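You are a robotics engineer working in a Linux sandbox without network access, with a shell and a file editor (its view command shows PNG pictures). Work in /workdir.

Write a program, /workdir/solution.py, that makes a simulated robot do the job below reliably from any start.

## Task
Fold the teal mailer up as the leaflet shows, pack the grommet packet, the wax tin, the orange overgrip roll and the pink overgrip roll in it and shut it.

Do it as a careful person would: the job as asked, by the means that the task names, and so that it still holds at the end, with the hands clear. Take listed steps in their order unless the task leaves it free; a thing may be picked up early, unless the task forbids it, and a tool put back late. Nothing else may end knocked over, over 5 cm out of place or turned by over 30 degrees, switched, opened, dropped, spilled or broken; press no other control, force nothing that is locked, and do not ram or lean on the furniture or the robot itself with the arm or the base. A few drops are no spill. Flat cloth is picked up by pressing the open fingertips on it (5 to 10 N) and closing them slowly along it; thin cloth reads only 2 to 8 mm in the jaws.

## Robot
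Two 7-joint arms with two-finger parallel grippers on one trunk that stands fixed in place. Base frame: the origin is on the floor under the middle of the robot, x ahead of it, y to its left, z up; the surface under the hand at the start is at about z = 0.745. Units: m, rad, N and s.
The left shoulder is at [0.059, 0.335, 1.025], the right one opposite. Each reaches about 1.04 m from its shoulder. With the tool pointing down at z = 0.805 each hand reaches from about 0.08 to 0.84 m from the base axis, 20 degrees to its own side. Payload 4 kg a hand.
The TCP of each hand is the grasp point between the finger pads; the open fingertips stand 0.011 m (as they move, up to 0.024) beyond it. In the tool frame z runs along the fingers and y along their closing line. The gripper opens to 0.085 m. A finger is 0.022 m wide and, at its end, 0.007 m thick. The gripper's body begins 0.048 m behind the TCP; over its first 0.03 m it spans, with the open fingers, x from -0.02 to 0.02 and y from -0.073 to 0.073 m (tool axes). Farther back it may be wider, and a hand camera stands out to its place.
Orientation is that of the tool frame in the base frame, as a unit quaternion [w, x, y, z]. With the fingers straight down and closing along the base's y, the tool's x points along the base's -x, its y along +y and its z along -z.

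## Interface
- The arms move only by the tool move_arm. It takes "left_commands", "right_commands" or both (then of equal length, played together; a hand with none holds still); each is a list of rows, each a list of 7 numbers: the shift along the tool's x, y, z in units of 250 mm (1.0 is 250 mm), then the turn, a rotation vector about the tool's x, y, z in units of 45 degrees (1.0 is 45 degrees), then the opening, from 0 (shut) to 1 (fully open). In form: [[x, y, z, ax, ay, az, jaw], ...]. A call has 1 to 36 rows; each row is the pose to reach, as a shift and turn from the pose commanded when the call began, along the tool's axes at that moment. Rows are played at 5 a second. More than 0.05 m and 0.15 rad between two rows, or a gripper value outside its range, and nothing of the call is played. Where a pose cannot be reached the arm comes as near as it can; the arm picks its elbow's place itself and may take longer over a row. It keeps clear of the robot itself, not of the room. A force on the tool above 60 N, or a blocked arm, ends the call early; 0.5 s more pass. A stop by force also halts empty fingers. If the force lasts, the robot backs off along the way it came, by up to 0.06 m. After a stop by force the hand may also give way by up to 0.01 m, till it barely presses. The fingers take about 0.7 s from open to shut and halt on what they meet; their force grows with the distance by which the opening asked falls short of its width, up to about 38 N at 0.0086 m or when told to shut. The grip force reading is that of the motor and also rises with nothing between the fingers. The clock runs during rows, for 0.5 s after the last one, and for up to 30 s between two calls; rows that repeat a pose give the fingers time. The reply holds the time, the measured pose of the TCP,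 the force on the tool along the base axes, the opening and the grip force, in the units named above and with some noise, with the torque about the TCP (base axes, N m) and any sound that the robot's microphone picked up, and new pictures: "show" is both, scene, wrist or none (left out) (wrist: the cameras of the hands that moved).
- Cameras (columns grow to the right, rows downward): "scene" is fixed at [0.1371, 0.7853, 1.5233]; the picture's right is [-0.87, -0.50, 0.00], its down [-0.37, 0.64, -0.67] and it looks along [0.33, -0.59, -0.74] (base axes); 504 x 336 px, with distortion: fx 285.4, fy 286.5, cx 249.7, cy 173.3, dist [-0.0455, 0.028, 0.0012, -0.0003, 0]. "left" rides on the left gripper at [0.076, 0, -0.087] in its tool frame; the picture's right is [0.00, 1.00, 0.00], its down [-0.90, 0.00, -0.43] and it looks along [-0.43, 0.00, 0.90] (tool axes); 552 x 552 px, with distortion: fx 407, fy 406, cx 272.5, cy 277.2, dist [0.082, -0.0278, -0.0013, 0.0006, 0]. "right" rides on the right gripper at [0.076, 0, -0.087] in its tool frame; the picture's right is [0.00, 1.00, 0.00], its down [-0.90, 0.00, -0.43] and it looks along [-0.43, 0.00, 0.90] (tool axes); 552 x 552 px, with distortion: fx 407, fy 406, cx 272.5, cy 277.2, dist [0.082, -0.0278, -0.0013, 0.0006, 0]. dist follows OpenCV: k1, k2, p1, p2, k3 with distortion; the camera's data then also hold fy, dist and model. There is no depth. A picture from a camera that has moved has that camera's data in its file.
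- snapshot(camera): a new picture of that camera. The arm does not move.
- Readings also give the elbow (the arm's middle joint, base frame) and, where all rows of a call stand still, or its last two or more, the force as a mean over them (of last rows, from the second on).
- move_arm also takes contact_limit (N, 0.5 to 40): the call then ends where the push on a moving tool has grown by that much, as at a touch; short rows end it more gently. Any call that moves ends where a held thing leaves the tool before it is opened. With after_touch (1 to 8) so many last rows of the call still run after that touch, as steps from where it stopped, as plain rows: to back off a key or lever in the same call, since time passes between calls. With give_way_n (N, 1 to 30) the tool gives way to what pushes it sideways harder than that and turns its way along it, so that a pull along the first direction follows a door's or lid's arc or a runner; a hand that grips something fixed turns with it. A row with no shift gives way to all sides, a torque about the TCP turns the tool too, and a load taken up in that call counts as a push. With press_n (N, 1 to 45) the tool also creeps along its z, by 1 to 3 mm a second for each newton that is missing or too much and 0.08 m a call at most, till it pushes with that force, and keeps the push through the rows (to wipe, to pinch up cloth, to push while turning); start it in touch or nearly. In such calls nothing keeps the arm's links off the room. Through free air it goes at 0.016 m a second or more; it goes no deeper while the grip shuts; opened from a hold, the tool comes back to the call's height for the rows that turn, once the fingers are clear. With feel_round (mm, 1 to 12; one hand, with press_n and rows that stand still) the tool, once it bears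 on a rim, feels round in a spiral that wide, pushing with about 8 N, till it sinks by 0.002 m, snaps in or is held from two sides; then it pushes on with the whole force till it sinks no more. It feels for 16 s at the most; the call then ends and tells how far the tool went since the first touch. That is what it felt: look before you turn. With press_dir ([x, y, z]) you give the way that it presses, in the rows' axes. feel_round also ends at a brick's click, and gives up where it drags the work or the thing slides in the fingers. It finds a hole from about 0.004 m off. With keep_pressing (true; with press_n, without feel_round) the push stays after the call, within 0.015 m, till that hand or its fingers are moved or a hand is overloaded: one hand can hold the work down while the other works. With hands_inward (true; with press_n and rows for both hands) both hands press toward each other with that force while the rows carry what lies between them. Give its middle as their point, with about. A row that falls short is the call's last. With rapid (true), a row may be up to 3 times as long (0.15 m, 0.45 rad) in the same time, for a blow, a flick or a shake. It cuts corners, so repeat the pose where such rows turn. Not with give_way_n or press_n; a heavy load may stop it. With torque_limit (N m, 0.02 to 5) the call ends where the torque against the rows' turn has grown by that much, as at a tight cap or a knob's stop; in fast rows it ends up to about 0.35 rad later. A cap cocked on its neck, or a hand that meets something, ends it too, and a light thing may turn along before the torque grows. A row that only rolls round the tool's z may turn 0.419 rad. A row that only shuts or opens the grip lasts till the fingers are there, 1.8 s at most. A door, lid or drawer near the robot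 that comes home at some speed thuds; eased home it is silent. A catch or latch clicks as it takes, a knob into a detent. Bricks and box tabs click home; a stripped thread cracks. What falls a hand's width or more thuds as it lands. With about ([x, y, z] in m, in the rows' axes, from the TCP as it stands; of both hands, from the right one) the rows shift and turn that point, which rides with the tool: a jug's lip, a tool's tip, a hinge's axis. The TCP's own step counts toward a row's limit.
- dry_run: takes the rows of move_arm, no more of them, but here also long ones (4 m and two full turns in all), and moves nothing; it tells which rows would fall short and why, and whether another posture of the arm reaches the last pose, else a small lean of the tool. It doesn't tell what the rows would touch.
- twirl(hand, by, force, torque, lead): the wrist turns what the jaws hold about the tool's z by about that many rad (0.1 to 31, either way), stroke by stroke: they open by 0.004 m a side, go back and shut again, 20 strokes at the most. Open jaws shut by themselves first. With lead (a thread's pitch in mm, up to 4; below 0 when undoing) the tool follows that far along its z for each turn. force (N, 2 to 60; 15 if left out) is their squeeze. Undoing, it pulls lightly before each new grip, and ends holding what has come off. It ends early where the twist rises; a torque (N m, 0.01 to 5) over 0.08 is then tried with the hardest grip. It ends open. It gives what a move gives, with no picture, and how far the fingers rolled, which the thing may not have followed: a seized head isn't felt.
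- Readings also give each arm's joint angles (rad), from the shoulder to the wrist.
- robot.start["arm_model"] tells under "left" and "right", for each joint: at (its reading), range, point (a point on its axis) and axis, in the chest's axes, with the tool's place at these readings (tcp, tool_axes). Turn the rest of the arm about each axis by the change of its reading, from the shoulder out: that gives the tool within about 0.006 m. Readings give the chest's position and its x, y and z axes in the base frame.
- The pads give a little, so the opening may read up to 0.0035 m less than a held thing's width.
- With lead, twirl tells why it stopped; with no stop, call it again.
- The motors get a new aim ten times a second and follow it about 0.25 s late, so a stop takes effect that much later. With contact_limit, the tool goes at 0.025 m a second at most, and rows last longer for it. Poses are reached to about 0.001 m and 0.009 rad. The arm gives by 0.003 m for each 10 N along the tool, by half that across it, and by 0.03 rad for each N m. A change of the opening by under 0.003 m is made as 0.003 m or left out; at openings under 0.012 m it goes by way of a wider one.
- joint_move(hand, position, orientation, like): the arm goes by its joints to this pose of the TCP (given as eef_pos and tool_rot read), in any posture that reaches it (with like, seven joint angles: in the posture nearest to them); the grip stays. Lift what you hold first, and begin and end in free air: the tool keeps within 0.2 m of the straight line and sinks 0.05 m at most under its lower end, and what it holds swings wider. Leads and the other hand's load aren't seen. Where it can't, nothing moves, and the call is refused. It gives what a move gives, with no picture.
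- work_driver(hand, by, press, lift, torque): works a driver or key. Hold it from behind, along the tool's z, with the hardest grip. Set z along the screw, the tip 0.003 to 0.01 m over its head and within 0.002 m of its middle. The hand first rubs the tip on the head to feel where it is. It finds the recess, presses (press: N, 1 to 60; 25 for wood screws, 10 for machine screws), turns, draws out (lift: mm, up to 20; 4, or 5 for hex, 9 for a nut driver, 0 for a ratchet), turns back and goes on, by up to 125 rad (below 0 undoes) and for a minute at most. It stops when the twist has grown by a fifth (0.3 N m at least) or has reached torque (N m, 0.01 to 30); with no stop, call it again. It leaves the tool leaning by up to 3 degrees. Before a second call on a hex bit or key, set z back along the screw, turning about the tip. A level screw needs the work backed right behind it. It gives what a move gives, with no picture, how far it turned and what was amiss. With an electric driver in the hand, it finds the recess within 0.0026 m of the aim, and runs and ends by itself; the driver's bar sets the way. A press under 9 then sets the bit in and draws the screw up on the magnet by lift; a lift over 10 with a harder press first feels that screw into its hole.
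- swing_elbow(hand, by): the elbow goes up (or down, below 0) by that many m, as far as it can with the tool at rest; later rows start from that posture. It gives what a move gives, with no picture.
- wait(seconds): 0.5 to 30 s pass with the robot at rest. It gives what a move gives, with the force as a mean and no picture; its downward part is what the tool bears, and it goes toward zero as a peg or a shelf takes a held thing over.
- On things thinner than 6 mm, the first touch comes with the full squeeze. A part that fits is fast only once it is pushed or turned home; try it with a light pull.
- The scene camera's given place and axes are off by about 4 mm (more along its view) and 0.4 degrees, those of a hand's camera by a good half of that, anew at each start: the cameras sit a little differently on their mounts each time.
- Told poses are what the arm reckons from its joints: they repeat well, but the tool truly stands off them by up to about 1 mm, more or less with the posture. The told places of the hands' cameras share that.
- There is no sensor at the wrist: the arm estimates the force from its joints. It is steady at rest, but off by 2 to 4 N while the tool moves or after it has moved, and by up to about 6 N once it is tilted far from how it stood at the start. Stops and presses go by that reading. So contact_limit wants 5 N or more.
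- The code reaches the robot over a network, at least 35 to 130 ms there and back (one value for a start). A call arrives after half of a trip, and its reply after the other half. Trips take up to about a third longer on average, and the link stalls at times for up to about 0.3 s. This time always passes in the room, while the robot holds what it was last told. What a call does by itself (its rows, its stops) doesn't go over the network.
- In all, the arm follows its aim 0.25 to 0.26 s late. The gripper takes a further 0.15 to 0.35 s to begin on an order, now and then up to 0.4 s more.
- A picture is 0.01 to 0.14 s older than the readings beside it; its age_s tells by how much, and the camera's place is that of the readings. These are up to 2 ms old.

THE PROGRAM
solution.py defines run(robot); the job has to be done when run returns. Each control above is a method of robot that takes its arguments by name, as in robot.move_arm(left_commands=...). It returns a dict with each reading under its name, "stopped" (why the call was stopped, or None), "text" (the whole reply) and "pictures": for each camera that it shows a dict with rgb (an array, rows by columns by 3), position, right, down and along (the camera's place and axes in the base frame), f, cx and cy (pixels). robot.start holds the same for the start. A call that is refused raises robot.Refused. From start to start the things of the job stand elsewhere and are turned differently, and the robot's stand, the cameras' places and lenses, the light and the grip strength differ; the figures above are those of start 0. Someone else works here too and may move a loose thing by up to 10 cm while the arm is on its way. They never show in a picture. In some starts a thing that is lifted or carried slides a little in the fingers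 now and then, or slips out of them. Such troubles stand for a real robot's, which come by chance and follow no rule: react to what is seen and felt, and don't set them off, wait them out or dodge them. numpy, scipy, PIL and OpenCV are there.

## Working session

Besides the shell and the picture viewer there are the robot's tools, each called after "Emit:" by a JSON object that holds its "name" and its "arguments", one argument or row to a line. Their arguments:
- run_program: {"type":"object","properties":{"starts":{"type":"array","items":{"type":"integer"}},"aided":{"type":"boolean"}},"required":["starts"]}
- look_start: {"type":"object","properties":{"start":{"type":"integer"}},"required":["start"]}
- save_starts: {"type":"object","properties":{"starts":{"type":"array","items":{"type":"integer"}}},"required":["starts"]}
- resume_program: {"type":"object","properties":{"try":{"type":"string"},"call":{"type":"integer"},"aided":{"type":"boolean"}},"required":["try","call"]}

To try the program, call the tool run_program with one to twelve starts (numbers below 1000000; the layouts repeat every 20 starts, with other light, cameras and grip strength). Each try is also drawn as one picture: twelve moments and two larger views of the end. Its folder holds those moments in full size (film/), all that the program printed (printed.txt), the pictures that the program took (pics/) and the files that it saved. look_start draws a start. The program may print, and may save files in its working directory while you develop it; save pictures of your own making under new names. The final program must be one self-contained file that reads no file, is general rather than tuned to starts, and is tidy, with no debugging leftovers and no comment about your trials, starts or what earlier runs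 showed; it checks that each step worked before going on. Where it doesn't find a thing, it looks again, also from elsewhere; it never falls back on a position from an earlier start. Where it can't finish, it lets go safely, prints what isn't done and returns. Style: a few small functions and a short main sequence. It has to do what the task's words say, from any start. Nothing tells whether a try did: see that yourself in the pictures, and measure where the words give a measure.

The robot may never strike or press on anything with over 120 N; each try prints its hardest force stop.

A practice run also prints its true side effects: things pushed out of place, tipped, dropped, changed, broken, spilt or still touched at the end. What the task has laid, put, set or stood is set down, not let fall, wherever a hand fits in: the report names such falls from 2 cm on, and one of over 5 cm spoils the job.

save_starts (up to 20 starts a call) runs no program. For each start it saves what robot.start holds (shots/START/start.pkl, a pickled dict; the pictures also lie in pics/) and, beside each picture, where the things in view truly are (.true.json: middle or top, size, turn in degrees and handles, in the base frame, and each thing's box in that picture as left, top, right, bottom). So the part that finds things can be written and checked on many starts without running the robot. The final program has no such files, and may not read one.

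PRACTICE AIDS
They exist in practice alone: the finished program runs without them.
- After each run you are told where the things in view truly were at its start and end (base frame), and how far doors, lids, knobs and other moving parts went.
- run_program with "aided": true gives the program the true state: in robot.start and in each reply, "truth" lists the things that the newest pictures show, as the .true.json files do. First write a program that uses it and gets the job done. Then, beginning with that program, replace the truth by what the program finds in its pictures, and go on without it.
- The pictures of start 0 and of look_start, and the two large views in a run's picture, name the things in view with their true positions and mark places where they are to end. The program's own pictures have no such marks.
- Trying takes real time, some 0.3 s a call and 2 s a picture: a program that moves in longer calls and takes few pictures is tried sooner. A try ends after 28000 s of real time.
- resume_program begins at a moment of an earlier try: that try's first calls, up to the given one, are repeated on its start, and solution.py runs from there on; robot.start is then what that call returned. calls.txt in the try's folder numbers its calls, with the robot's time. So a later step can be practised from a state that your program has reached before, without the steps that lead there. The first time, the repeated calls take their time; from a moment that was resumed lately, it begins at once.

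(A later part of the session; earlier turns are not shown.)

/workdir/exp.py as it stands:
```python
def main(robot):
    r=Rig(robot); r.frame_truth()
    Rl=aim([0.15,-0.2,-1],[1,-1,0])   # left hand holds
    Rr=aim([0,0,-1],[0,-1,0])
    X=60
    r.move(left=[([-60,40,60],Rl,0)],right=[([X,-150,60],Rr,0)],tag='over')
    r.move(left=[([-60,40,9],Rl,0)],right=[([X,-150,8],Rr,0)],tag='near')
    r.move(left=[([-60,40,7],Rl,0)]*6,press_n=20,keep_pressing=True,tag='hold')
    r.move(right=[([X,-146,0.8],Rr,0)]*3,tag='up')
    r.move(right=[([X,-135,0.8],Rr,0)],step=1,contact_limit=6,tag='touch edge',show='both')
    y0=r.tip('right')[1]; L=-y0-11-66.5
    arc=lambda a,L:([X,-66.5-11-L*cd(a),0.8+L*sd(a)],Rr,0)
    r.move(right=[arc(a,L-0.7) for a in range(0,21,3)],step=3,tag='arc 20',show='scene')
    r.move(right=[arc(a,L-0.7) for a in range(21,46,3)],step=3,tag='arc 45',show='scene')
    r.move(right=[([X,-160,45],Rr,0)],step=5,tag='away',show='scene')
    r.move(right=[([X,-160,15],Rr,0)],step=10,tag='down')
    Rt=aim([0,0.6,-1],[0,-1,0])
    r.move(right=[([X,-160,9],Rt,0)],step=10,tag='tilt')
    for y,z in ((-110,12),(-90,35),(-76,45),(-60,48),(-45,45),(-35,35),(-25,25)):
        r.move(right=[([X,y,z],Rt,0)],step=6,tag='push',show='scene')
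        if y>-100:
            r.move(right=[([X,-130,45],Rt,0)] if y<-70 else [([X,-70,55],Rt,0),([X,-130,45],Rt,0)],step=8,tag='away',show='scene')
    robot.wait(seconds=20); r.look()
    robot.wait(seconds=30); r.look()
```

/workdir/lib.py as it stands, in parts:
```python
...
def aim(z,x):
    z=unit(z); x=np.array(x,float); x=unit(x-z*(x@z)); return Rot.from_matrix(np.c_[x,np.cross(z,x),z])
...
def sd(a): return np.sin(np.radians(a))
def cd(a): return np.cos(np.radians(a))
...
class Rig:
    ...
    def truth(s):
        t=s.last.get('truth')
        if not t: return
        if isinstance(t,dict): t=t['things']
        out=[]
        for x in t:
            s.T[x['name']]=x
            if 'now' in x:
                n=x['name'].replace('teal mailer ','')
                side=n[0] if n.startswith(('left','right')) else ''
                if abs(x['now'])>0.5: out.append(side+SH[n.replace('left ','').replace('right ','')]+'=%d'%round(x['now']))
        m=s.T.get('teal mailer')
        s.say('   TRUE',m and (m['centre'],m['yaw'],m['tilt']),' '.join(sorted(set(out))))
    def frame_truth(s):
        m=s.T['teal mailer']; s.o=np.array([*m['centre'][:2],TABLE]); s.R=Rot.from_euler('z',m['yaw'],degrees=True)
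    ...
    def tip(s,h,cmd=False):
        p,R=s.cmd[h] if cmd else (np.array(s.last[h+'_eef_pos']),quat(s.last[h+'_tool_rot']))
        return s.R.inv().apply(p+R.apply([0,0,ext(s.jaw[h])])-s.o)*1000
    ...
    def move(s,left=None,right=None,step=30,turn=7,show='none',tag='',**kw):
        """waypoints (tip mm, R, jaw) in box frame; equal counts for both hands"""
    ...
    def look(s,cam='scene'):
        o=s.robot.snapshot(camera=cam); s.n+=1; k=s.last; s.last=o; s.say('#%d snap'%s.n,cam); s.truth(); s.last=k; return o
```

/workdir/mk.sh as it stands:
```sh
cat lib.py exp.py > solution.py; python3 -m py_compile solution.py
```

Emit:
{"name": "run_program", "arguments": {
  "starts": [16],
  "aided": true
}}

```text
start 16: the program ran to its end; ended at 112 s after 27 calls; force stops 0; side effects: ml box is still touched; picture: runs/005_start16/film.png
truly, at the start (base frame, m): teal mailer middle [0.357, 0.196, 0.746], turned -90.0 degrees; grommet packet middle [0.316, -0.123, 0.765], turned -3.0 degrees; teal mailer inside top [0.361, 0.196, 0.748], turned -90.0 degrees; wax tin middle [0.4, -0.133, 0.764], turned -7.0 degrees; orange overgrip roll middle [0.305, -0.222, 0.767], turned -7.0 degrees; pink overgrip roll middle [0.388, -0.232, 0.767], turned 13.0 degrees; teal mailer lid middle [0.552, 0.197, 0.746], turned to 0.0 degrees (shut 90.0, open 0.0); teal mailer back wall middle [0.455, 0.196, 0.746], turned to -0.0 degrees (shut 90.0, open 0.0); teal mailer right lid wing middle [0.554, 0.081, 0.746], turned to 0.0 degrees (shut 90.0, open 0.0); teal mailer left lid wing middle [0.553, 0.312, 0.746], turned to 0.0 degrees (shut 90.0, open 0.0); teal mailer right back ear middle [0.454, 0.067, 0.746], turned to 0.0 degrees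 (shut 90.0, open 0.0); teal mailer tuck flap middle [0.644, 0.197, 0.746], turned to -0.0 degrees (shut 90.0, open 0.0); teal mailer left back ear middle [0.454, 0.326, 0.746], turned to 0.0 degrees (shut 90.0, open 0.0); order board middle [0.352, -0.175, 0.749], turned -7.0 degrees; mailer leaflet middle [0.794, 0.224, 0.878], turned -88.0 degrees; teal mailer right outer wall middle [0.358, 0.061, 0.746], turned to 0.0 degrees (shut 90.0, open 0.0)
truly, at the end (base frame, m): teal mailer middle [0.358, 0.195, 0.746], turned -90.0 degrees; teal mailer inside top [0.362, 0.195, 0.748], turned -90.0 degrees; orange overgrip roll middle [0.305, -0.222, 0.767], turned -7.0 degrees; teal mailer back wall middle [0.456, 0.196, 0.746], turned to 0.0 degrees (shut 90.0, open 0.0); teal mailer left outer wall middle [0.357, 0.33, 0.747], turned to 0.0 degrees (shut 90.0, open 0.0); teal mailer left back ear middle [0.453, 0.326, 0.747], turned to 0.0 degrees (shut 90.0, open 0.0); teal mailer front wall middle [0.26, 0.194, 0.747], turned to 0.8 degrees (shut 90.0, open 0.0); teal mailer right front ear middle [0.262, 0.065, 0.747], turned to -0.0 degrees (shut 90.0, open 0.0); teal mailer left wall top middle [0.356, 0.365, 0.747], turned to -0.0 degrees (shut 90.0, open 0.0); teal mailer left inner wall middle [0.356, 0.399, 0.747], turned to -0.0 degrees (shut 90.0, open 0.0); teal mailer left front ear middle [0.26, 0.324, 0.747], turned to -0.0 degrees (shut 90.0, open 0.0); teal mailer left lid wing middle [0.553, 0.313, 0.746], turned to 0.0 degrees (shut 90.0, open 0.0); teal mailer lid middle [0.552, 0.197, 0.747], turned to -0.0 degrees (shut 90.0, open 0.0); teal mailer right outer wall middle [0.359, 0.06, 0.747], turned to 0.0 degrees (shut 90.0, open 0.0);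 teal mailer right wall top middle [0.359, 0.025, 0.747], turned to -0.0 degrees (shut 90.0, open 0.0); teal mailer right back ear middle [0.456, 0.066, 0.747], turned to 0.0 degrees (shut 90.0, open 0.0)
truly, parts that move: teal mailer lid turns from 90 (shut) to 0 (open) degrees: 0 at the start, 0 to 0 on the way, -0 at the end; teal mailer back wall turns from 90 (shut) to 0 (open) degrees: -0 at the start, -0 to -0 on the way, 0 at the end; teal mailer right lid wing turns from 90 (shut) to 0 (open) degrees: 0 at the start, 0 to 0 on the way, 0 at the end; teal mailer left lid wing turns from 90 (shut) to 0 (open) degrees: 0 at the start, 0 to 0 on the way, 0 at the end; teal mailer right back ear turns from 90 (shut) to 0 (open) degrees: 0 at the start, 0 to 0 on the way, 0 at the end; teal mailer tuck flap turns from 90 (shut) to 0 (open) degrees: -0 at the start, -0 to -0 on the way, -0 at the end; teal mailer left back ear turns from 90 (shut) to 0 (open) degrees: 0 at the start, 0 to 0 on the way, 0 at the end; teal mailer right outer wall turns from 90 (shut) to 0 (open) degrees: 0 at the start, 0 to 0 on the way, 0 at the end
```

```bash
cd /workdir; d=$(ls -d runs/* | tail -1); cat $d/log.txt | cut -c1-300
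```

```text
   TRUE ([0.357, 0.196, 0.746], -90.0, 0) 
#1 over L[-60.2  40.   59.6] d[-0.2  0.  -0.4] a0.2 F[1. 2. 2.] R[  60.5 -150.4   59.5] d[ 0.5 -0.4 -0.5] a0.5 F[ 1. -0. -0.]
#2 near L[-59.5  39.7   9.1] d[ 0.5 -0.3  0.1] a0.2 F[1. 0. 3.] R[  59.8 -150.1    7.5] d[-0.2 -0.1 -0.5] a0.4 F[ 0. -1.  1.]
#3 hold L[-59.1  39.8   4.7] d[ 0.9 -0.2 -2.3] a0.5 F[-2.  0. 22.]
#4 up R[  60.8 -146.     0.6] d[ 0.8  0.  -0.2] a0.3 F[0. 0. 1.]
#5 touch edge R[  60.9 -139.2    0.9] d[ 0.9 -4.2  0.1] a0.3 F[ 2. -5.  2.]
   TRUE ([0.358, 0.196, 0.746], -90.0, 0) 
#6 arc 20 R[  60.6 -135.7   19.5] d[ 0.6 -0.1 -0.2] a0.3 F[ 1. -1. -0.]
   TRUE ([0.358, 0.196, 0.746], -90.0, 0) F=1
#7 arc 45 R[  60.1 -120.7   44.3] d[ 0.1 -0.   0.3] a0.3 F[ 1. -2. -1.]
   TRUE ([0.358, 0.196, 0.746], -90.0, 0) F=1
#8 away R[  60.2 -159.7   45.1] d[0.2 0.3 0.1] a0.4 F[ 2. -1.  0.]
   TRUE ([0.358, 0.196, 0.746], -90.0, 0) F=1
#9 down R[  60.8 -160.    14.2] d[ 0.8  0.  -0.8] a0.4 F[ 1. -2. -1.]
#10 tilt R[  60.4 -159.6    8.6] d[ 0.4  0.4 -0.4] a0.4 F[ 2. -1.  0.]
#11 push R[  60.  -110.5   11.8] d[ 0.  -0.5 -0.2] a0.2 F[ 1. -0. -2.]
   TRUE ([0.358, 0.196, 0.746], -90.0, 0) F=1
#12 push R[ 60.4 -90.1  34.7] d[ 0.4 -0.1 -0.3] a0.2 F[ 2. -1. -1.]
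   TRUE ([0.358, 0.196, 0.746], -90.0, 0) F=1
#13 away R[  60.5 -130.1   44.9] d[ 0.5 -0.1 -0.1] a0.3 F[ 2. -0. -2.]
   TRUE ([0.358, 0.196, 0.746], -90.0, 0) F=1
#14 push R[ 60.  -75.9  44.9] d[ 0.   0.1 -0.1] a0.2 F[ 2. -1. -1.]
   TRUE ([0.358, 0.196, 0.746], -90.0, 0) F=1
#15 away R[  60.2 -129.6   45.2] d[0.2 0.4 0.2] a0.3 F[ 0.  1. -0.]
   TRUE ([0.358, 0.196, 0.746], -90.0, 0) F=1
#16 push R[ 60.1 -60.1  47.9] d[ 0.1 -0.1 -0.1] a0.2 F[ 1. -0. -0.]
   TRUE ([0.358, 0.196, 0.746], -90.0, 0) F=1
#17 away R[  60.6 -129.8   44.6] d[ 0.6  0.2 -0.4] a0.3 F[ 1.  0. -1.]
   TRUE ([0.358, 0.196, 0.746], -90.0, 0) F=1
#18 push R[ 60. -45.  45.] d[-0.  0. -0.] a0.3 F[ 2. -1. -1.]
   TRUE ([0.358, 0.196, 0.746], -90.0, 0) F=1
#19 away R[  60.5 -130.2   45. ] d[ 0.5 -0.2 -0. ] a0.2 F[ 2.  1. -2.]
   TRUE ([0.358, 0.196, 0.746], -90.0, 0) F=1
#20 push R[ 60.1 -34.7  34.8] d[ 0.1  0.3 -0.2] a0.3 F[ 1. -1. -0.]
   TRUE ([0.358, 0.196, 0.746], -90.0, 0) F=1
#21 away R[  60.9 -130.2   45.2] d[ 0.9 -0.2  0.2] a0.3 F[ 1. -1. -1.]
   TRUE ([0.358, 0.196, 0.746], -90.0, 0) F=1
#22 push R[ 60.5 -24.6  24.6] d[ 0.5  0.4 -0.4] a0.3 F[ 1. -1. -2.]
   TRUE ([0.358, 0.196, 0.746], -90.0, 0) F=1
#23 away R[  59.7 -130.2   44.9] d[-0.3 -0.2 -0.1] a0.2 F[ 2.  1. -2.]
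   TRUE ([0.358, 0.195, 0.746], -90.0, 0) F=1
#24 snap scene
   TRUE ([0.358, 0.195, 0.746], -90.0, 0) F=1
#25 snap scene
   TRUE ([0.358, 0.195, 0.746], -90.0, 0) F=1
```

```bash
cd /workdir; python3 - <<'E'
s=open('exp.py').read()
s=s.replace("[arc(a,L-0.7) for a in range(0,21,3)],step=3,tag='arc 20',show='scene')","[arc(0,L-1.5)]*2,tag='load')\n    r.move(right=[arc(a,L-1.5-a*.05) for a in range(0,21,3)],step=3,tag='arc 20',show='scene')")
s=s.replace("[arc(a,L-0.7) for a in range(21,46,3)],step=3,tag='arc 45',show='scene')","[arc(a,L-1.5-a*.05) for a in range(21,46,3)],step=3,tag='arc 45',show='scene')\n    if r.T['teal mailer front wall']['now']<20: return")
open('exp.py','w').write(s)
E
sh mk.sh
```

```text
(no output)
```

Emit:
{"name": "resume_program", "arguments": {
  "try": "005_start16",
  "call": 1,
  "aided": true
}}

```text
start 16: the program ran to its end; ended at 20 s after 8 calls; force stops 0; side effects: ml box is still touched; picture: runs/006_start16/film.png
truly, at the start (base frame, m): teal mailer middle [0.357, 0.196, 0.746], turned -90.0 degrees; grommet packet middle [0.316, -0.123, 0.765], turned -3.0 degrees; teal mailer inside top [0.361, 0.196, 0.748], turned -90.0 degrees; wax tin middle [0.4, -0.133, 0.764], turned -7.0 degrees; orange overgrip roll middle [0.305, -0.222, 0.767], turned -7.0 degrees; pink overgrip roll middle [0.388, -0.232, 0.767], turned 13.0 degrees; teal mailer lid middle [0.552, 0.197, 0.746], turned to 0.0 degrees (shut 90.0, open 0.0); teal mailer back wall middle [0.455, 0.196, 0.746], turned to -0.0 degrees (shut 90.0, open 0.0); teal mailer right lid wing middle [0.554, 0.081, 0.746], turned to 0.0 degrees (shut 90.0, open 0.0); teal mailer left lid wing middle [0.553, 0.312, 0.746], turned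 to 0.0 degrees (shut 90.0, open 0.0); teal mailer right back ear middle [0.454, 0.067, 0.746], turned to 0.0 degrees (shut 90.0, open 0.0); teal mailer tuck flap middle [0.644, 0.197, 0.746], turned to -0.0 degrees (shut 90.0, open 0.0); teal mailer left back ear middle [0.454, 0.326, 0.746], turned to 0.0 degrees (shut 90.0, open 0.0); order board middle [0.352, -0.175, 0.749], turned -7.0 degrees; mailer leaflet middle [0.794, 0.224, 0.878], turned -88.0 degrees; teal mailer right outer wall middle [0.358, 0.061, 0.746], turned to 0.0 degrees (shut 90.0, open 0.0)
truly, at the end (base frame, m): teal mailer middle [0.359, 0.195, 0.746], turned -89.0 degrees; teal mailer inside top [0.363, 0.195, 0.748], turned -89.0 degrees; orange overgrip roll middle [0.305, -0.222, 0.767], turned -7.0 degrees; teal mailer back wall middle [0.457, 0.197, 0.746], turned to 0.0 degrees (shut 90.0, open 0.0); teal mailer front wall middle [0.261, 0.193, 0.747], turned to 0.9 degrees (shut 90.0, open 0.0); teal mailer left outer wall middle [0.356, 0.33, 0.747], turned to 0.0 degrees (shut 90.0, open 0.0); teal mailer left back ear middle [0.453, 0.327, 0.747], turned to 0.0 degrees (shut 90.0, open 0.0); teal mailer right front ear middle [0.265, 0.064, 0.747], turned to 0.0 degrees (shut 90.0, open 0.0); teal mailer left wall top middle [0.356, 0.365, 0.747], turned to -0.0 degrees (shut 90.0, open 0.0); teal mailer left inner wall middle [0.355, 0.399, 0.747], turned to -0.0 degrees (shut 90.0, open 0.0); teal mailer right outer wall middle [0.361, 0.06, 0.747], turned to 0.0 degrees (shut 90.0, open 0.0); teal mailer left front ear middle [0.26, 0.323, 0.747], turned to 0.0 degrees (shut 90.0, open 0.0); teal mailer left lid wing middle [0.553, 0.314, 0.746], turned to 0.0 degrees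 (shut 90.0, open 0.0); teal mailer lid middle [0.553, 0.199, 0.747], turned to -0.0 degrees (shut 90.0, open 0.0); teal mailer right wall top middle [0.362, 0.025, 0.747], turned to -0.0 degrees (shut 90.0, open 0.0); teal mailer right back ear middle [0.458, 0.067, 0.747], turned to 0.0 degrees (shut 90.0, open 0.0)
truly, parts that move: teal mailer lid turns from 90 (shut) to 0 (open) degrees: 0 at the start, 0 to 0 on the way, -0 at the end; teal mailer back wall turns from 90 (shut) to 0 (open) degrees: -0 at the start, -0 to -0 on the way, 0 at the end; teal mailer right lid wing turns from 90 (shut) to 0 (open) degrees: 0 at the start, 0 to 0 on the way, 0 at the end; teal mailer left lid wing turns from 90 (shut) to 0 (open) degrees: 0 at the start, 0 to 0 on the way, 0 at the end; teal mailer right back ear turns from 90 (shut) to 0 (open) degrees: 0 at the start, 0 to 0 on the way, 0 at the end; teal mailer tuck flap turns from 90 (shut) to 0 (open) degrees: -0 at the start, -0 to -0 on the way, -0 at the end; teal mailer left back ear turns from 90 (shut) to 0 (open) degrees: 0 at the start, 0 to 0 on the way, 0 at the end; teal mailer right outer wall turns from 90 (shut) to 0 (open) degrees: 0 at the start, 0 to 0 on the way, 0 at the end
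```

```bash
cd /workdir; d=$(ls -d runs/* | tail -1); cat $d/log.txt | cut -c1-300
```

```text
   TRUE ([0.357, 0.196, 0.746], -90.0, 0) 
#1 over L[-59.9  40.2  60.1] d[0.1 0.2 0.1] a0.1 F[1. 1. 2.] R[  59.6 -149.6   60.6] d[-0.4  0.4  0.6] a0.4 F[ 0.  0. -1.]
#2 near L[-59.6  40.3   9.3] d[0.4 0.3 0.3] a0.2 F[1. 0. 3.] R[  59.8 -150.1    7.7] d[-0.2 -0.1 -0.3] a0.4 F[ 0. -2. -0.]
#3 hold L[-58.9  39.3   4.7] d[ 1.1 -0.7 -2.3] a0.4 F[-2.  0. 21.]
#4 up R[  59.8 -145.3    1. ] d[-0.2  0.7  0.2] a0.4 F[ 1. -2. -0.]
#5 touch edge R[  59.6 -138.4    1.2] d[-0.4 -3.4  0.4] a0.4 F[ 0. -1. -1.] stopped in row 11 (right hand): touch
   TRUE ([0.358, 0.196, 0.746], -89.0, 0) 
#6 load R[  59.3 -138.1    1.1] d[-0.7 -1.2  0.3] a0.5 F[-0. -4.  1.]
#7 arc 20 R[  59.7 -133.3   18.9] d[-0.3 -0.1 -0. ] a0.4 F[ 1. -1.  0.]
   TRUE ([0.359, 0.195, 0.746], -89.0, 0) F=1
#8 arc 45 R[  60.1 -118.1   41.2] d[ 0.1 -0.2 -0.1] a0.4 F[ 1. -2. -1.]
   TRUE ([0.359, 0.195, 0.746], -89.0, 0) F=1
```

```bash
cd /workdir; python3 - <<'E'
s=open('exp.py').read()
s=s.replace("X=60","X=25").replace("[-60,40","[25,55").replace("Rl=aim([0.15,-0.2,-1],[1,-1,0])","Rl=aim([0.35,-0.2,-1],[0,-1,0])").replace("Rr=aim([0,0,-1],[0,-1,0])","Rr=aim([-0.0,0,-1],[0,-1,0])")
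s=s.replace("    r.move(left=[([25,55,60],Rl,0)],right=[([X,-150,60],Rr,0)],tag='over')","    r.move(left=[([25,55,60],Rl,0)],right=[([X+100,-150,60],Rr,0)],tag='over')")
s=s.replace("    for y,z in","    r.move(left=[([-60,50,30],Rl,0),([-60,50,7],Rl,0)],tag='shift')\n    r.move(left=[([-60,50,7],Rl,0)]*6,press_n=20,keep_pressing=True,tag='hold')\n    for y,z in")
s=s.replace("    r.move(left=[([-60,50,30]","    r.move(left=[([25,55,30],Rl,0)],tag='shift')\n    r.move(left=[([-60,50,30]")
open('exp.py','w').write(s)
E
sh mk.sh
```

```text
(no output)
```

Emit:
{"name": "run_program", "arguments": {
  "starts": [16],
  "aided": true
}}

```text
start 16: the program ran to its end; ended at 19 s after 8 calls; force stops 0; side effects: ml box is still touched; ml box front is still touched; picture: runs/007_start16/film.png
truly, at the start (base frame, m): teal mailer middle [0.357, 0.196, 0.746], turned -90.0 degrees; grommet packet middle [0.316, -0.123, 0.765], turned -3.0 degrees; teal mailer inside top [0.361, 0.196, 0.748], turned -90.0 degrees; wax tin middle [0.4, -0.133, 0.764], turned -7.0 degrees; orange overgrip roll middle [0.305, -0.222, 0.767], turned -7.0 degrees; pink overgrip roll middle [0.388, -0.232, 0.767], turned 13.0 degrees; teal mailer lid middle [0.552, 0.197, 0.746], turned to 0.0 degrees (shut 90.0, open 0.0); teal mailer back wall middle [0.455, 0.196, 0.746], turned to -0.0 degrees (shut 90.0, open 0.0); teal mailer right lid wing middle [0.554, 0.081, 0.746], turned to 0.0 degrees (shut 90.0, open 0.0); teal mailer left lid wing middle [0.553, 0.312, 0.746], turned to 0.0 degrees (shut 90.0, open 0.0); teal mailer right back ear middle [0.454, 0.067, 0.746], turned to 0.0 degrees (shut 90.0, open 0.0); teal mailer tuck flap middle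 [0.644, 0.197, 0.746], turned to -0.0 degrees (shut 90.0, open 0.0); teal mailer left back ear middle [0.454, 0.326, 0.746], turned to 0.0 degrees (shut 90.0, open 0.0); order board middle [0.352, -0.175, 0.749], turned -7.0 degrees; mailer leaflet middle [0.794, 0.224, 0.878], turned -88.0 degrees; teal mailer right outer wall middle [0.358, 0.061, 0.746], turned to 0.0 degrees (shut 90.0, open 0.0)
truly, at the end (base frame, m): teal mailer middle [0.363, 0.195, 0.756], turned -90.0 degrees; grommet packet middle [0.316, -0.123, 0.765], turned -3.0 degrees; teal mailer inside top [0.367, 0.195, 0.757], turned -90.0 degrees; wax tin middle [0.4, -0.133, 0.764], turned -7.0 degrees; orange overgrip roll middle [0.305, -0.222, 0.767], turned -7.0 degrees; pink overgrip roll middle [0.388, -0.232, 0.767], turned 13.0 degrees; teal mailer back wall middle [0.46, 0.194, 0.746], turned to 8.3 degrees (shut 90.0, open 0.0); teal mailer front wall middle [0.267, 0.196, 0.776], turned to 10.5 degrees (shut 90.0, open 0.0); teal mailer right front ear middle [0.268, 0.066, 0.775], turned to -0.0 degrees (shut 90.0, open 0.0); teal mailer right back ear middle [0.458, 0.065, 0.747], turned to 0.1 degrees (shut 90.0, open 0.0); teal mailer right outer wall middle [0.362, 0.06, 0.757], turned to 1.1 degrees (shut 90.0, open 0.0); teal mailer lid middle [0.557, 0.194, 0.747], turned to 0.0 degrees (shut 90.0, open 0.0); teal mailer left back ear middle [0.46, 0.324, 0.747], turned to 0.1 degrees (shut 90.0, open 0.0); teal mailer right wall top middle [0.362, 0.025, 0.757], turned to -0.0 degrees (shut 90.0, open 0.0); teal mailer left front ear middle [0.269, 0.326, 0.776], turned to -0.0 degrees (shut 90.0, open 0.0); teal mailer left outer wall middle [0.364, 0.33, 0.757], turned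 to 1.1 degrees (shut 90.0, open 0.0)
truly, parts that move: teal mailer lid turns from 90 (shut) to 0 (open) degrees: 0 at the start, 0 to 0 on the way, 0 at the end; teal mailer back wall turns from 90 (shut) to 0 (open) degrees: -0 at the start, -0 to 8.3 on the way, 8.3 at the end; teal mailer right lid wing turns from 90 (shut) to 0 (open) degrees: 0 at the start, 0 to 0 on the way, 0 at the end; teal mailer left lid wing turns from 90 (shut) to 0 (open) degrees: 0 at the start, 0 to 0 on the way, 0 at the end; teal mailer right back ear turns from 90 (shut) to 0 (open) degrees: 0 at the start, 0 to 0.1 on the way, 0.1 at the end; teal mailer tuck flap turns from 90 (shut) to 0 (open) degrees: -0 at the start, -0 to -0 on the way, -0 at the end; teal mailer left back ear turns from 90 (shut) to 0 (open) degrees: 0 at the start, 0 to 0.1 on the way, 0.1 at the end; teal mailer right outer wall turns from 90 (shut) to 0 (open) degrees: 0 at the start, 0 to 1.1 on the way, 1.1 at the end
```

```bash
cd /workdir; d=$(ls -d runs/* | tail -1); cat $d/log.txt | cut -c1-300
```

```text
   TRUE ([0.357, 0.196, 0.746], -90.0, 0) 
#1 over L[25.9 54.8 60.2] d[ 0.9 -0.2  0.2] a0.2 F[-1.  1.  2.] R[ 125.  -150.6   59.3] d[ 0.  -0.6 -0.7] a0.2 F[ 1.  0. -1.]
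#2 near L[25.6 55.3  8.5] d[ 0.6  0.3 -0.5] a0.2 F[-0.  1.  2.] R[  24.7 -150.     7.4] d[-0.3 -0.  -0.6] a0.2 F[ 0. -2.  1.]
#3 hold L[26.1 54.6  4.4] d[ 1.1 -0.4 -2.6] a0.5 F[-5. -1. 19.]
#4 up R[  25.6 -145.7    0.2] d[ 0.6  0.3 -0.6] a0.1 F[ 2. -1.  1.]
#5 touch edge R[  25.2 -139.7    0.8] d[ 0.2 -4.7 -0. ] a0.5 F[ 2. -6.  1.]
   TRUE ([0.358, 0.196, 0.747], -90.0, 0) 
#6 load R[  25.2 -139.7    0.8] d[ 0.2 -1.6 -0. ] a0.4 F[ 2. -4.  0.]
#7 arc 20 R[  25.2 -138.8   18.1] d[ 0.2 -4.5 -1.2] a0.6 F[ 1. -6.  0.]
   TRUE ([0.358, 0.196, 0.752], -90.0, 4) B=4 F=2
#8 arc 45 R[  25.1 -130.5   40.8] d[  0.1 -11.7  -1.4] a1.3 F[  2. -14.  -0.]
   TRUE ([0.363, 0.195, 0.756], -90.0, 8) B=8 F=10 lO=1 rO=1
```

```bash
cd /workdir; sed -i 's/\[25,55/[25,0/g' exp.py; sed -i 's/\[-60,50/[-50,25/g' exp.py; sh mk.sh
```

```text
(no output)
```

Emit:
{"name": "run_program", "arguments": {
  "starts": [16],
  "aided": true
}}

```text
start 16: the program ran to its end; ended at 21 s after 8 calls; force stops 0; side effects: ml box is still touched; picture: runs/008_start16/film.png
truly, at the start (base frame, m): teal mailer middle [0.357, 0.196, 0.746], turned -90.0 degrees; grommet packet middle [0.316, -0.123, 0.765], turned -3.0 degrees; teal mailer inside top [0.361, 0.196, 0.748], turned -90.0 degrees; wax tin middle [0.4, -0.133, 0.764], turned -7.0 degrees; orange overgrip roll middle [0.305, -0.222, 0.767], turned -7.0 degrees; pink overgrip roll middle [0.388, -0.232, 0.767], turned 13.0 degrees; teal mailer lid middle [0.552, 0.197, 0.746], turned to 0.0 degrees (shut 90.0, open 0.0); teal mailer back wall middle [0.455, 0.196, 0.746], turned to -0.0 degrees (shut 90.0, open 0.0); teal mailer right lid wing middle [0.554, 0.081, 0.746], turned to 0.0 degrees (shut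 90.0, open 0.0); teal mailer left lid wing middle [0.553, 0.312, 0.746], turned to 0.0 degrees (shut 90.0, open 0.0); teal mailer right back ear middle [0.454, 0.067, 0.746], turned to 0.0 degrees (shut 90.0, open 0.0); teal mailer tuck flap middle [0.644, 0.197, 0.746], turned to -0.0 degrees (shut 90.0, open 0.0); teal mailer left back ear middle [0.454, 0.326, 0.746], turned to 0.0 degrees (shut 90.0, open 0.0); order board middle [0.352, -0.175, 0.749], turned -7.0 degrees; mailer leaflet middle [0.794, 0.224, 0.878], turned -88.0 degrees; teal mailer right outer wall middle [0.358, 0.061, 0.746], turned to 0.0 degrees (shut 90.0, open 0.0)
truly, at the end (base frame, m): teal mailer middle [0.357, 0.196, 0.746], turned -90.0 degrees; grommet packet middle [0.316, -0.123, 0.765], turned -3.0 degrees; wax tin middle [0.4, -0.133, 0.764], turned -7.0 degrees; pink overgrip roll middle [0.388, -0.232, 0.767], turned 13.0 degrees; teal mailer front wall middle [0.26, 0.196, 0.747], turned to 0.7 degrees (shut 90.0, open 0.0); teal mailer back wall middle [0.455, 0.196, 0.746], turned to 0.0 degrees (shut 90.0, open 0.0); teal mailer right outer wall middle [0.358, 0.061, 0.746], turned to 0.0 degrees (shut 90.0, open 0.0); teal mailer right front ear middle [0.261, 0.066, 0.747], turned to 0.0 degrees (shut 90.0, open 0.0); teal mailer right back ear middle [0.454, 0.066, 0.746], turned to 0.0 degrees (shut 90.0, open 0.0); teal mailer right wall top middle [0.358, 0.026, 0.747], turned to -0.0 degrees (shut 90.0, open 0.0); teal mailer left outer wall middle [0.357, 0.331, 0.746], turned to 0.0 degrees (shut 90.0, open 0.0); teal mailer left front ear middle [0.26, 0.325, 0.747], turned to 0.0 degrees (shut 90.0, open 0.0); teal mailer left back ear middle [0.454, 0.326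, 0.747], turned to 0.0 degrees (shut 90.0, open 0.0); teal mailer right inner wall middle [0.358, -0.008, 0.747], turned to -0.0 degrees (shut 90.0, open 0.0); teal mailer left wall top middle [0.357, 0.366, 0.747], turned to -0.0 degrees (shut 90.0, open 0.0); teal mailer lid middle [0.552, 0.197, 0.747], turned to -0.0 degrees (shut 90.0, open 0.0)
truly, parts that move: teal mailer lid turns from 90 (shut) to 0 (open) degrees: 0 at the start, 0 to 0 on the way, -0 at the end; teal mailer back wall turns from 90 (shut) to 0 (open) degrees: -0 at the start, -0 to -0 on the way, 0 at the end; teal mailer right lid wing turns from 90 (shut) to 0 (open) degrees: 0 at the start, 0 to 0 on the way, 0 at the end; teal mailer left lid wing turns from 90 (shut) to 0 (open) degrees: 0 at the start, 0 to 0 on the way, 0 at the end; teal mailer right back ear turns from 90 (shut) to 0 (open) degrees: 0 at the start, 0 to 0 on the way, 0 at the end; teal mailer tuck flap turns from 90 (shut) to 0 (open) degrees: -0 at the start, -0 to -0 on the way, -0 at the end; teal mailer left back ear turns from 90 (shut) to 0 (open) degrees: 0 at the start, 0 to 0 on the way, 0 at the end; teal mailer right outer wall turns from 90 (shut) to 0 (open) degrees: 0 at the start, 0 to 0 on the way, 0 at the end
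```

```bash
cd /workdir; d=$(ls -d runs/* | tail -1); cat $d/log.txt | cut -c1-300
```

```text
   TRUE ([0.357, 0.196, 0.746], -90.0, 0) 
#1 over L[25.4 -0.7 60.2] d[ 0.4 -0.7  0.2] a0.3 F[-0.  2.  2.] R[ 125.4 -150.4   59.8] d[ 0.4 -0.4 -0.2] a0.3 F[ 1.  0. -1.]
#2 near L[24.9 -0.1  9.3] d[-0.1 -0.1  0.3] a0.2 F[-0.  3.  2.] R[  26.1 -149.2    8.9] d[1.1 0.8 0.9] a0.3 F[ 0. -1.  0.]
#3 hold L[26.1  0.3  4.7] d[ 1.1  0.3 -2.3] a0.3 F[-4.  2. 19.]
#4 up R[  24.9 -145.9    0.8] d[-0.1  0.1 -0. ] a0.3 F[-0. -1.  1.]
#5 touch edge R[  25.4 -139.9    0.5] d[ 0.4 -4.9 -0.3] a0.1 F[ 1. -2. -0.] stopped in row 11 (right hand): touch
   TRUE ([0.357, 0.196, 0.746], -90.0, 0) 
#6 load R[  24.7 -139.9    0.6] d[-0.3 -1.5 -0.2] a0.3 F[ 2. -4.  0.]
#7 arc 20 R[  24.7 -134.4   19.7] d[-0.3  0.2  0.3] a0.1 F[ 1. -2.  0.]
   TRUE ([0.357, 0.196, 0.746], -90.0, 0) F=1
#8 arc 45 R[  24.5 -118.8   42.7] d[-0.5  0.2  0.4] a0.1 F[ 1. -1. -1.]
   TRUE ([0.357, 0.196, 0.746], -90.0, 0) F=1
```

```bash
cd /workdir; cat > exp.py <<'E'
def main(robot):
    r=Rig(robot); r.frame_truth()
    Rl=aim([0.35,-0.2,-1],[0,-1,0])
    Rr=aim([0,0,-1],[0,-1,0])
    X=25; F=lambda:r.T['teal mailer front wall']['now']
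    r.move(left=[([X,0,60],Rl,0)],right=[([X+100,-150,60],Rr,0)],tag='over')
    r.move(left=[([X,0,9],Rl,0)],right=[([X,-150,8],Rr,0)],tag='near')
    r.move(left=[([X,0,7],Rl,0)]*6,press_n=30,keep_pressing=True,tag='hold')
    for pre in (3,4.5,6,8):
        r.move(right=[([X,-146,20],Rr,0),([X,-146,0.8],Rr,0)],step=8,tag='up')
        r.move(right=[([X,-135,0.8],Rr,0)],step=1,contact_limit=6,tag='touch edge')
        y0=r.tip('right')[1]; L=-y0-11-66.5
        arc=lambda a,L:([X,-66.5-11-L*cd(a),0.8+L*sd(a)],Rr,0)
        r.move(right=[arc(0,L-pre)]*3,tag='load')
        for a1,a2 in ((0,5),(5,10),(10,20),(20,30),(30,45)):
            r.move(right=[arc(a,L-pre) for a in np.linspace(a1,a2,5)]+[arc(a2,L-pre)]*2,step=3,tag='arc %d'%a2,show='scene')
            if F()<a2/3: break
        if F()>20: break
        r.move(right=[([X,-150,25],Rr,0)],step=5,tag='away')
    else: return
    r.move(right=[([X,-160,45],Rr,0)],step=5,tag='away',show='scene')
    r.move(right=[([X,-160,15],Rr,0)],step=10,tag='down')
    Rt=aim([0,0.6,-1],[0,-1,0])
    r.move(right=[([X,-160,9],Rt,0)],step=10,tag='tilt')
    for y,z in ((-110,12),(-90,35),(-76,45),(-60,48),(-45,45),(-35,35),(-25,25)):
        if y==-60:
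            r.move(left=[([X,0,30],Rl,0),([-50,25,30],Rl,0),([-50,25,7],Rl,0)],tag='shift')
            r.move(left=[([-50,25,7],Rl,0)]*6,press_n=30,keep_pressing=True,tag='hold')
        r.move(right=[([X,y,z],Rt,0)]*3,step=6,tag='push',show='scene')
        if y>-100:
            r.move(right=[([X,-130,45],Rt,0)] if y<-70 else [([X,-70,55],Rt,0),([X,-130,45],Rt,0)],step=8,tag='away',show='scene')
    robot.wait(seconds=20); r.look()
    robot.wait(seconds=30); r.look()
E
sh mk.sh
```

```text
(no output)
```

Emit:
{"name": "run_program", "arguments": {
  "starts": [16],
  "aided": true
}}

```text
start 16: the program ran to its end; ended at 57 s after 30 calls; force stops 0; side effects: ml box is still touched; picture: runs/009_start16/film.png
truly, at the start (base frame, m): teal mailer middle [0.357, 0.196, 0.746], turned -90.0 degrees; grommet packet middle [0.316, -0.123, 0.765], turned -3.0 degrees; teal mailer inside top [0.361, 0.196, 0.748], turned -90.0 degrees; wax tin middle [0.4, -0.133, 0.764], turned -7.0 degrees; orange overgrip roll middle [0.305, -0.222, 0.767], turned -7.0 degrees; pink overgrip roll middle [0.388, -0.232, 0.767], turned 13.0 degrees; teal mailer lid middle [0.552, 0.197, 0.746], turned to 0.0 degrees (shut 90.0, open 0.0); teal mailer back wall middle [0.455, 0.196, 0.746], turned to -0.0 degrees (shut 90.0, open 0.0); teal mailer right lid wing middle [0.554, 0.081, 0.746], turned to 0.0 degrees (shut 90.0, open 0.0); teal mailer left lid wing middle [0.553, 0.312, 0.746], turned to 0.0 degrees (shut 90.0, open 0.0); teal mailer right back ear middle [0.454, 0.067, 0.746], turned to 0.0 degrees (shut 90.0, open 0.0); teal mailer tuck flap middle [0.644, 0.197, 0.746], turned to -0.0 degrees (shut 90.0, open 0.0); teal mailer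 left back ear middle [0.454, 0.326, 0.746], turned to 0.0 degrees (shut 90.0, open 0.0); order board middle [0.352, -0.175, 0.749], turned -7.0 degrees; mailer leaflet middle [0.794, 0.224, 0.878], turned -88.0 degrees; teal mailer right outer wall middle [0.358, 0.061, 0.746], turned to 0.0 degrees (shut 90.0, open 0.0)
truly, at the end (base frame, m): teal mailer middle [0.358, 0.195, 0.746], turned -90.0 degrees; grommet packet middle [0.316, -0.123, 0.765], turned -3.0 degrees; wax tin middle [0.4, -0.133, 0.764], turned -7.0 degrees; orange overgrip roll middle [0.305, -0.222, 0.767], turned -7.0 degrees; pink overgrip roll middle [0.388, -0.232, 0.767], turned 13.0 degrees; teal mailer front wall middle [0.261, 0.194, 0.747], turned to 0.1 degrees (shut 90.0, open 0.0); teal mailer back wall middle [0.457, 0.195, 0.746], turned to 0.0 degrees (shut 90.0, open 0.0); teal mailer right outer wall middle [0.359, 0.06, 0.746], turned to 0.0 degrees (shut 90.0, open 0.0); teal mailer right front ear middle [0.262, 0.065, 0.747], turned to 0.0 degrees (shut 90.0, open 0.0); teal mailer right back ear middle [0.456, 0.065, 0.746], turned to 0.0 degrees (shut 90.0, open 0.0); teal mailer right wall top middle [0.359, 0.025, 0.747], turned to -0.0 degrees (shut 90.0, open 0.0); teal mailer left outer wall middle [0.358, 0.33, 0.746], turned to 0.0 degrees (shut 90.0, open 0.0); teal mailer left front ear middle [0.261, 0.324, 0.747], turned to 0.0 degrees (shut 90.0, open 0.0); teal mailer left back ear middle [0.455, 0.325, 0.747], turned to 0.0 degrees (shut 90.0, open 0.0); teal mailer right inner wall middle [0.359, -0.009, 0.747], turned to -0.0 degrees (shut 90.0, open 0.0); teal mailer left wall top middle [0.358, 0.365, 0.747], turned to -0.0 degrees (shut 90.0, open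 0.0)
truly, parts that move: teal mailer lid turns from 90 (shut) to 0 (open) degrees: 0 at the start, 0 to 0 on the way, 0 at the end; teal mailer back wall turns from 90 (shut) to 0 (open) degrees: -0 at the start, -0 to -0 on the way, 0 at the end; teal mailer right lid wing turns from 90 (shut) to 0 (open) degrees: 0 at the start, 0 to 0 on the way, 0 at the end; teal mailer left lid wing turns from 90 (shut) to 0 (open) degrees: 0 at the start, 0 to 0 on the way, 0 at the end; teal mailer right back ear turns from 90 (shut) to 0 (open) degrees: 0 at the start, 0 to 0 on the way, 0 at the end; teal mailer tuck flap turns from 90 (shut) to 0 (open) degrees: -0 at the start, -0 to -0 on the way, -0 at the end; teal mailer left back ear turns from 90 (shut) to 0 (open) degrees: 0 at the start, 0 to 0 on the way, 0 at the end; teal mailer right outer wall turns from 90 (shut) to 0 (open) degrees: 0 at the start, 0 to 0 on the way, 0 at the end
```

```bash
cd /workdir; d=$(ls -d runs/* | tail -1); cat $d/log.txt | cut -c1-300
```

```text
   TRUE ([0.357, 0.196, 0.746], -90.0, 0) 
#1 over L[25.4 -0.7 60.2] d[ 0.4 -0.7  0.2] a0.3 F[-0.  2.  2.] R[ 125.4 -150.4   59.8] d[ 0.4 -0.4 -0.2] a0.3 F[ 1.  0. -1.]
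#2 near L[25.6  0.2  8.9] d[ 0.6  0.2 -0.1] a0.2 F[-0.  2.  2.] R[  25.4 -150.     7.6] d[ 0.4 -0.  -0.4] a0.3 F[ 0. -2.  0.]
#3 hold L[26.  -0.3  4.4] d[ 1.  -0.3 -2.6] a0.6 F[-9.  1. 31.]
#4 up R[  26.  -146.2    0.6] d[ 1.  -0.2 -0.2] a0.3 F[ 1. -0. -0.]
#5 touch edge R[  25.7 -139.8    0.7] d[ 0.7 -4.8 -0.1] a0.3 F[ 1. -1. -1.] stopped in row 11 (right hand): touch
#6 load R[  24.9 -139.8    0.8] d[-0.1 -2.9 -0. ] a0.5 F[ 1. -4. -0.]
#7 arc 5 R[  24.7 -140.     5. ] d[-0.3 -3.4 -1. ] a0.5 F[ 1. -4. -2.]
   TRUE ([0.357, 0.196, 0.746], -90.0, 0) F=4
#8 arc 10 R[  24.6 -135.6   11.3] d[-0.4  0.4  0.2] a0.5 F[ 1. -1.  0.]
   TRUE ([0.357, 0.196, 0.746], -90.0, 0) 
#9 away R[  24.7 -150.6   24.8] d[-0.3 -0.6 -0.2] a0.5 F[ 1. -1. -1.]
#10 up R[  24.5 -146.7    0.6] d[-0.5 -0.7 -0.2] a0.5 F[1. 1. 0.]
#11 touch edge R[  24.9 -140.1    1.1] d[-0.1 -5.1  0.3] a0.4 F[ 1. -0.  0.] stopped in row 11 (right hand): touch
#12 load R[  24.9 -140.     0.7] d[-0.1 -4.4 -0.1] a0.3 F[ 2. -6.  1.]
#13 arc 5 R[  25.  -139.8    4.6] d[-0.  -4.4 -1.3] a0.3 F[ 1. -5. -2.]
   TRUE ([0.357, 0.196, 0.746], -90.0, 0) F=4
#14 arc 10 R[  24.9 -139.1    8.9] d[-0.1 -4.4 -2. ] a0.5 F[ 1. -6. -2.]
   TRUE ([0.357, 0.196, 0.746], -90.0, 0) F=7
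#15 arc 20 R[  24.1 -132.1   20.4] d[-0.9  0.  -0.3] a0.2 F[ 1. -1. -2.]
   TRUE ([0.357, 0.196, 0.746], -90.0, 0) 
#16 away R[  24.5 -149.9   24.6] d[-0.5  0.1 -0.4] a0.2 F[ 1. -1. -1.]
#17 up R[  24.8 -145.6    0.5] d[-0.2  0.4 -0.3] a0.2 F[ 0. -1.  0.]
#18 touch edge R[  25.  -139.8    0.8] d[-0.  -4.8 -0. ] a0.2 F[-0. -1.  1.] stopped in row 11 (right hand): touch
#19 load R[  24.8 -139.7    1. ] d[-0.2 -6.   0.2] a0.5 F[ 1. -8.  2.]
#20 arc 5 R[  24.8 -139.5    3.9] d[-0.2 -6.  -1.8] a0.5 F[ 0. -8.  0.]
   TRUE ([0.358, 0.195, 0.746], -90.0, 0) F=3
#21 arc 10 R[  24.7 -138.9    9. ] d[-0.3 -6.  -1.6] a0.5 F[ 1. -9. -0.]
   TRUE ([0.358, 0.195, 0.746], -90.0, 0) F=8
#22 arc 20 R[  25.2 -130.4   19.6] d[ 0.2  0.  -0.5] a0.5 F[ 2. -1.  1.]
   TRUE ([0.358, 0.195, 0.746], -90.0, 0) 
#23 away R[  24.7 -149.9   25.1] d[-0.3  0.1  0.1] a0.5 F[2. 1. 0.]
#24 up R[  24.8 -146.3    0.5] d[-0.2 -0.3 -0.3] a0.5 F[ 1. -0. -0.]
#25 touch edge R[  25.1 -139.7    0.7] d[ 0.1 -4.7 -0.1] a0.4 F[ 2. -6.  1.]
#26 load R[  25.1 -139.6    0.8] d[ 0.1 -7.9 -0. ] a0.5 F[  3. -10.   2.]
#27 arc 5 R[  25.3 -139.1    3.9] d[ 0.3 -7.6 -1.7] a0.6 F[ 1. -9. -1.]
   TRUE ([0.358, 0.195, 0.746], -90.0, 0) F=3
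#28 arc 10 R[  25.2 -138.5    8.2] d[ 0.2 -7.6 -2.1] a0.7 F[  1. -10.  -2.]
   TRUE ([0.358, 0.195, 0.746], -90.0, 0) F=7
#29 arc 20 R[  24.5 -128.1   18.7] d[-0.5  0.4 -0.7] a0.5 F[ 1. -1.  0.]
   TRUE ([0.358, 0.195, 0.746], -90.0, 0) 
#30 away R[  24.4 -150.    25. ] d[-0.6  0.  -0. ] a0.4 F[ 0. -1. -2.]
```

```bash
cd /workdir; sed -i "s/'=%d'%round(x\['now'\])/'=%.1f'%x['now']/" lib.py; python3 - <<'E'
s=open('exp.py').read()
s=s.replace("for pre in (3,4.5,6,8):","for pre in (14,20):").replace("((0,5),(5,10),(10,20),(20,30),(30,45))","((0,8),(8,14),(14,20),(20,30),(30,45))").replace("arc(a,L-pre) for a in np.linspace(a1,a2,5)]+[arc(a2,L-pre)]*2","arc(a,L,pre) for a in np.linspace(a1,a2,5)]+[arc(a2,L,pre)]*2")
s=s.replace("arc=lambda a,L:([X,-66.5-11-L*cd(a),0.8+L*sd(a)],Rr,0)","arc=lambda a,L,pre:([X,-66.5-11-L*cd(a)+pre*max(0.3,1-a/60),0.3+L*sd(a)],Rr,0)").replace("arc(0,L-pre)]*3","arc(0,L,pre)]*3")
open('exp.py','w').write(s)
E
sh mk.sh
```

```text
(no output)
```

Emit:
{"name": "run_program", "arguments": {
  "starts": [16],
  "aided": true
}}

```text
start 16: the program ran to its end; ended at 33 s after 17 calls; force stops 0; side effects: ml box is still touched; picture: runs/010_start16/film.png
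truly, at the start (base frame, m): teal mailer middle [0.357, 0.196, 0.746], turned -90.0 degrees; grommet packet middle [0.316, -0.123, 0.765], turned -3.0 degrees; teal mailer inside top [0.361, 0.196, 0.748], turned -90.0 degrees; wax tin middle [0.4, -0.133, 0.764], turned -7.0 degrees; orange overgrip roll middle [0.305, -0.222, 0.767], turned -7.0 degrees; pink overgrip roll middle [0.388, -0.232, 0.767], turned 13.0 degrees; teal mailer lid middle [0.552, 0.197, 0.746], turned to 0.0 degrees (shut 90.0, open 0.0); teal mailer back wall middle [0.455, 0.196, 0.746], turned to -0.0 degrees (shut 90.0, open 0.0); teal mailer right lid wing middle [0.554, 0.081, 0.746], turned to 0.0 degrees (shut 90.0, open 0.0); teal mailer left lid wing middle [0.553, 0.312, 0.746], turned to 0.0 degrees (shut 90.0, open 0.0); teal mailer right back ear middle [0.454, 0.067, 0.746], turned to 0.0 degrees (shut 90.0, open 0.0); teal mailer tuck flap middle [0.644, 0.197, 0.746], turned to -0.0 degrees (shut 90.0, open 0.0); teal mailer left back ear middle [0.454, 0.326, 0.746], turned to 0.0 degrees (shut 90.0, open 0.0); order board middle [0.352, -0.175, 0.749], turned -7.0 degrees; mailer leaflet middle [0.794, 0.224, 0.878], turned -88.0 degrees; teal mailer right outer wall middle [0.358, 0.061, 0.746], turned to 0.0 degrees (shut 90.0, open 0.0)
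truly, at the end (base frame, m): teal mailer middle [0.369, 0.194, 0.746], turned -90.0 degrees; grommet packet middle [0.316, -0.123, 0.765], turned -3.0 degrees; wax tin middle [0.4, -0.133, 0.764], turned -7.0 degrees; orange overgrip roll middle [0.305, -0.222, 0.767], turned -7.0 degrees; pink overgrip roll middle [0.388, -0.232, 0.767], turned 13.0 degrees; teal mailer front wall middle [0.272, 0.194, 0.746], turned to 0.0 degrees (shut 90.0, open 0.0); teal mailer back wall middle [0.468, 0.193, 0.747], turned to 0.1 degrees (shut 90.0, open 0.0); teal mailer right outer wall middle [0.368, 0.059, 0.747], turned to 0.5 degrees (shut 90.0, open 0.0); teal mailer right front ear middle [0.272, 0.064, 0.747], turned to 0.3 degrees (shut 90.0, open 0.0); teal mailer right back ear middle [0.465, 0.063, 0.747], turned to 0.0 degrees (shut 90.0, open 0.0); teal mailer right wall top middle [0.368, 0.024, 0.747], turned to -0.0 degrees (shut 90.0, open 0.0); teal mailer left outer wall middle [0.37, 0.329, 0.747], turned to 0.6 degrees (shut 90.0, open 0.0); teal mailer left front ear middle [0.274, 0.324, 0.747], turned to 0.0 degrees (shut 90.0, open 0.0); teal mailer left back ear middle [0.467, 0.323, 0.747], turned to 0.0 degrees (shut 90.0, open 0.0); teal mailer right inner wall middle [0.368, -0.011, 0.747], turned to -0.0 degrees (shut 90.0, open 0.0); teal mailer left wall top middle [0.371, 0.363, 0.747], turned to -0.1 degrees (shut 90.0, open 0.0)
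truly, parts that move: teal mailer lid turns from 90 (shut) to 0 (open) degrees: 0 at the start, 0 to 0 on the way, 0 at the end; teal mailer back wall turns from 90 (shut) to 0 (open) degrees: -0 at the start, -0 to 0.1 on the way, 0.1 at the end; teal mailer right lid wing turns from 90 (shut) to 0 (open) degrees: 0 at the start, 0 to 0 on the way, 0 at the end; teal mailer left lid wing turns from 90 (shut) to 0 (open) degrees: 0 at the start, 0 to 0 on the way, 0 at the end; teal mailer right back ear turns from 90 (shut) to 0 (open) degrees: 0 at the start, 0 to 0 on the way, 0 at the end; teal mailer tuck flap turns from 90 (shut) to 0 (open) degrees: -0 at the start, -0 to -0 on the way, -0 at the end; teal mailer left back ear turns from 90 (shut) to 0 (open) degrees: 0 at the start, 0 to 0 on the way, 0 at the end; teal mailer right outer wall turns from 90 (shut) to 0 (open) degrees: 0 at the start, 0 to 0.5 on the way, 0.5 at the end
```

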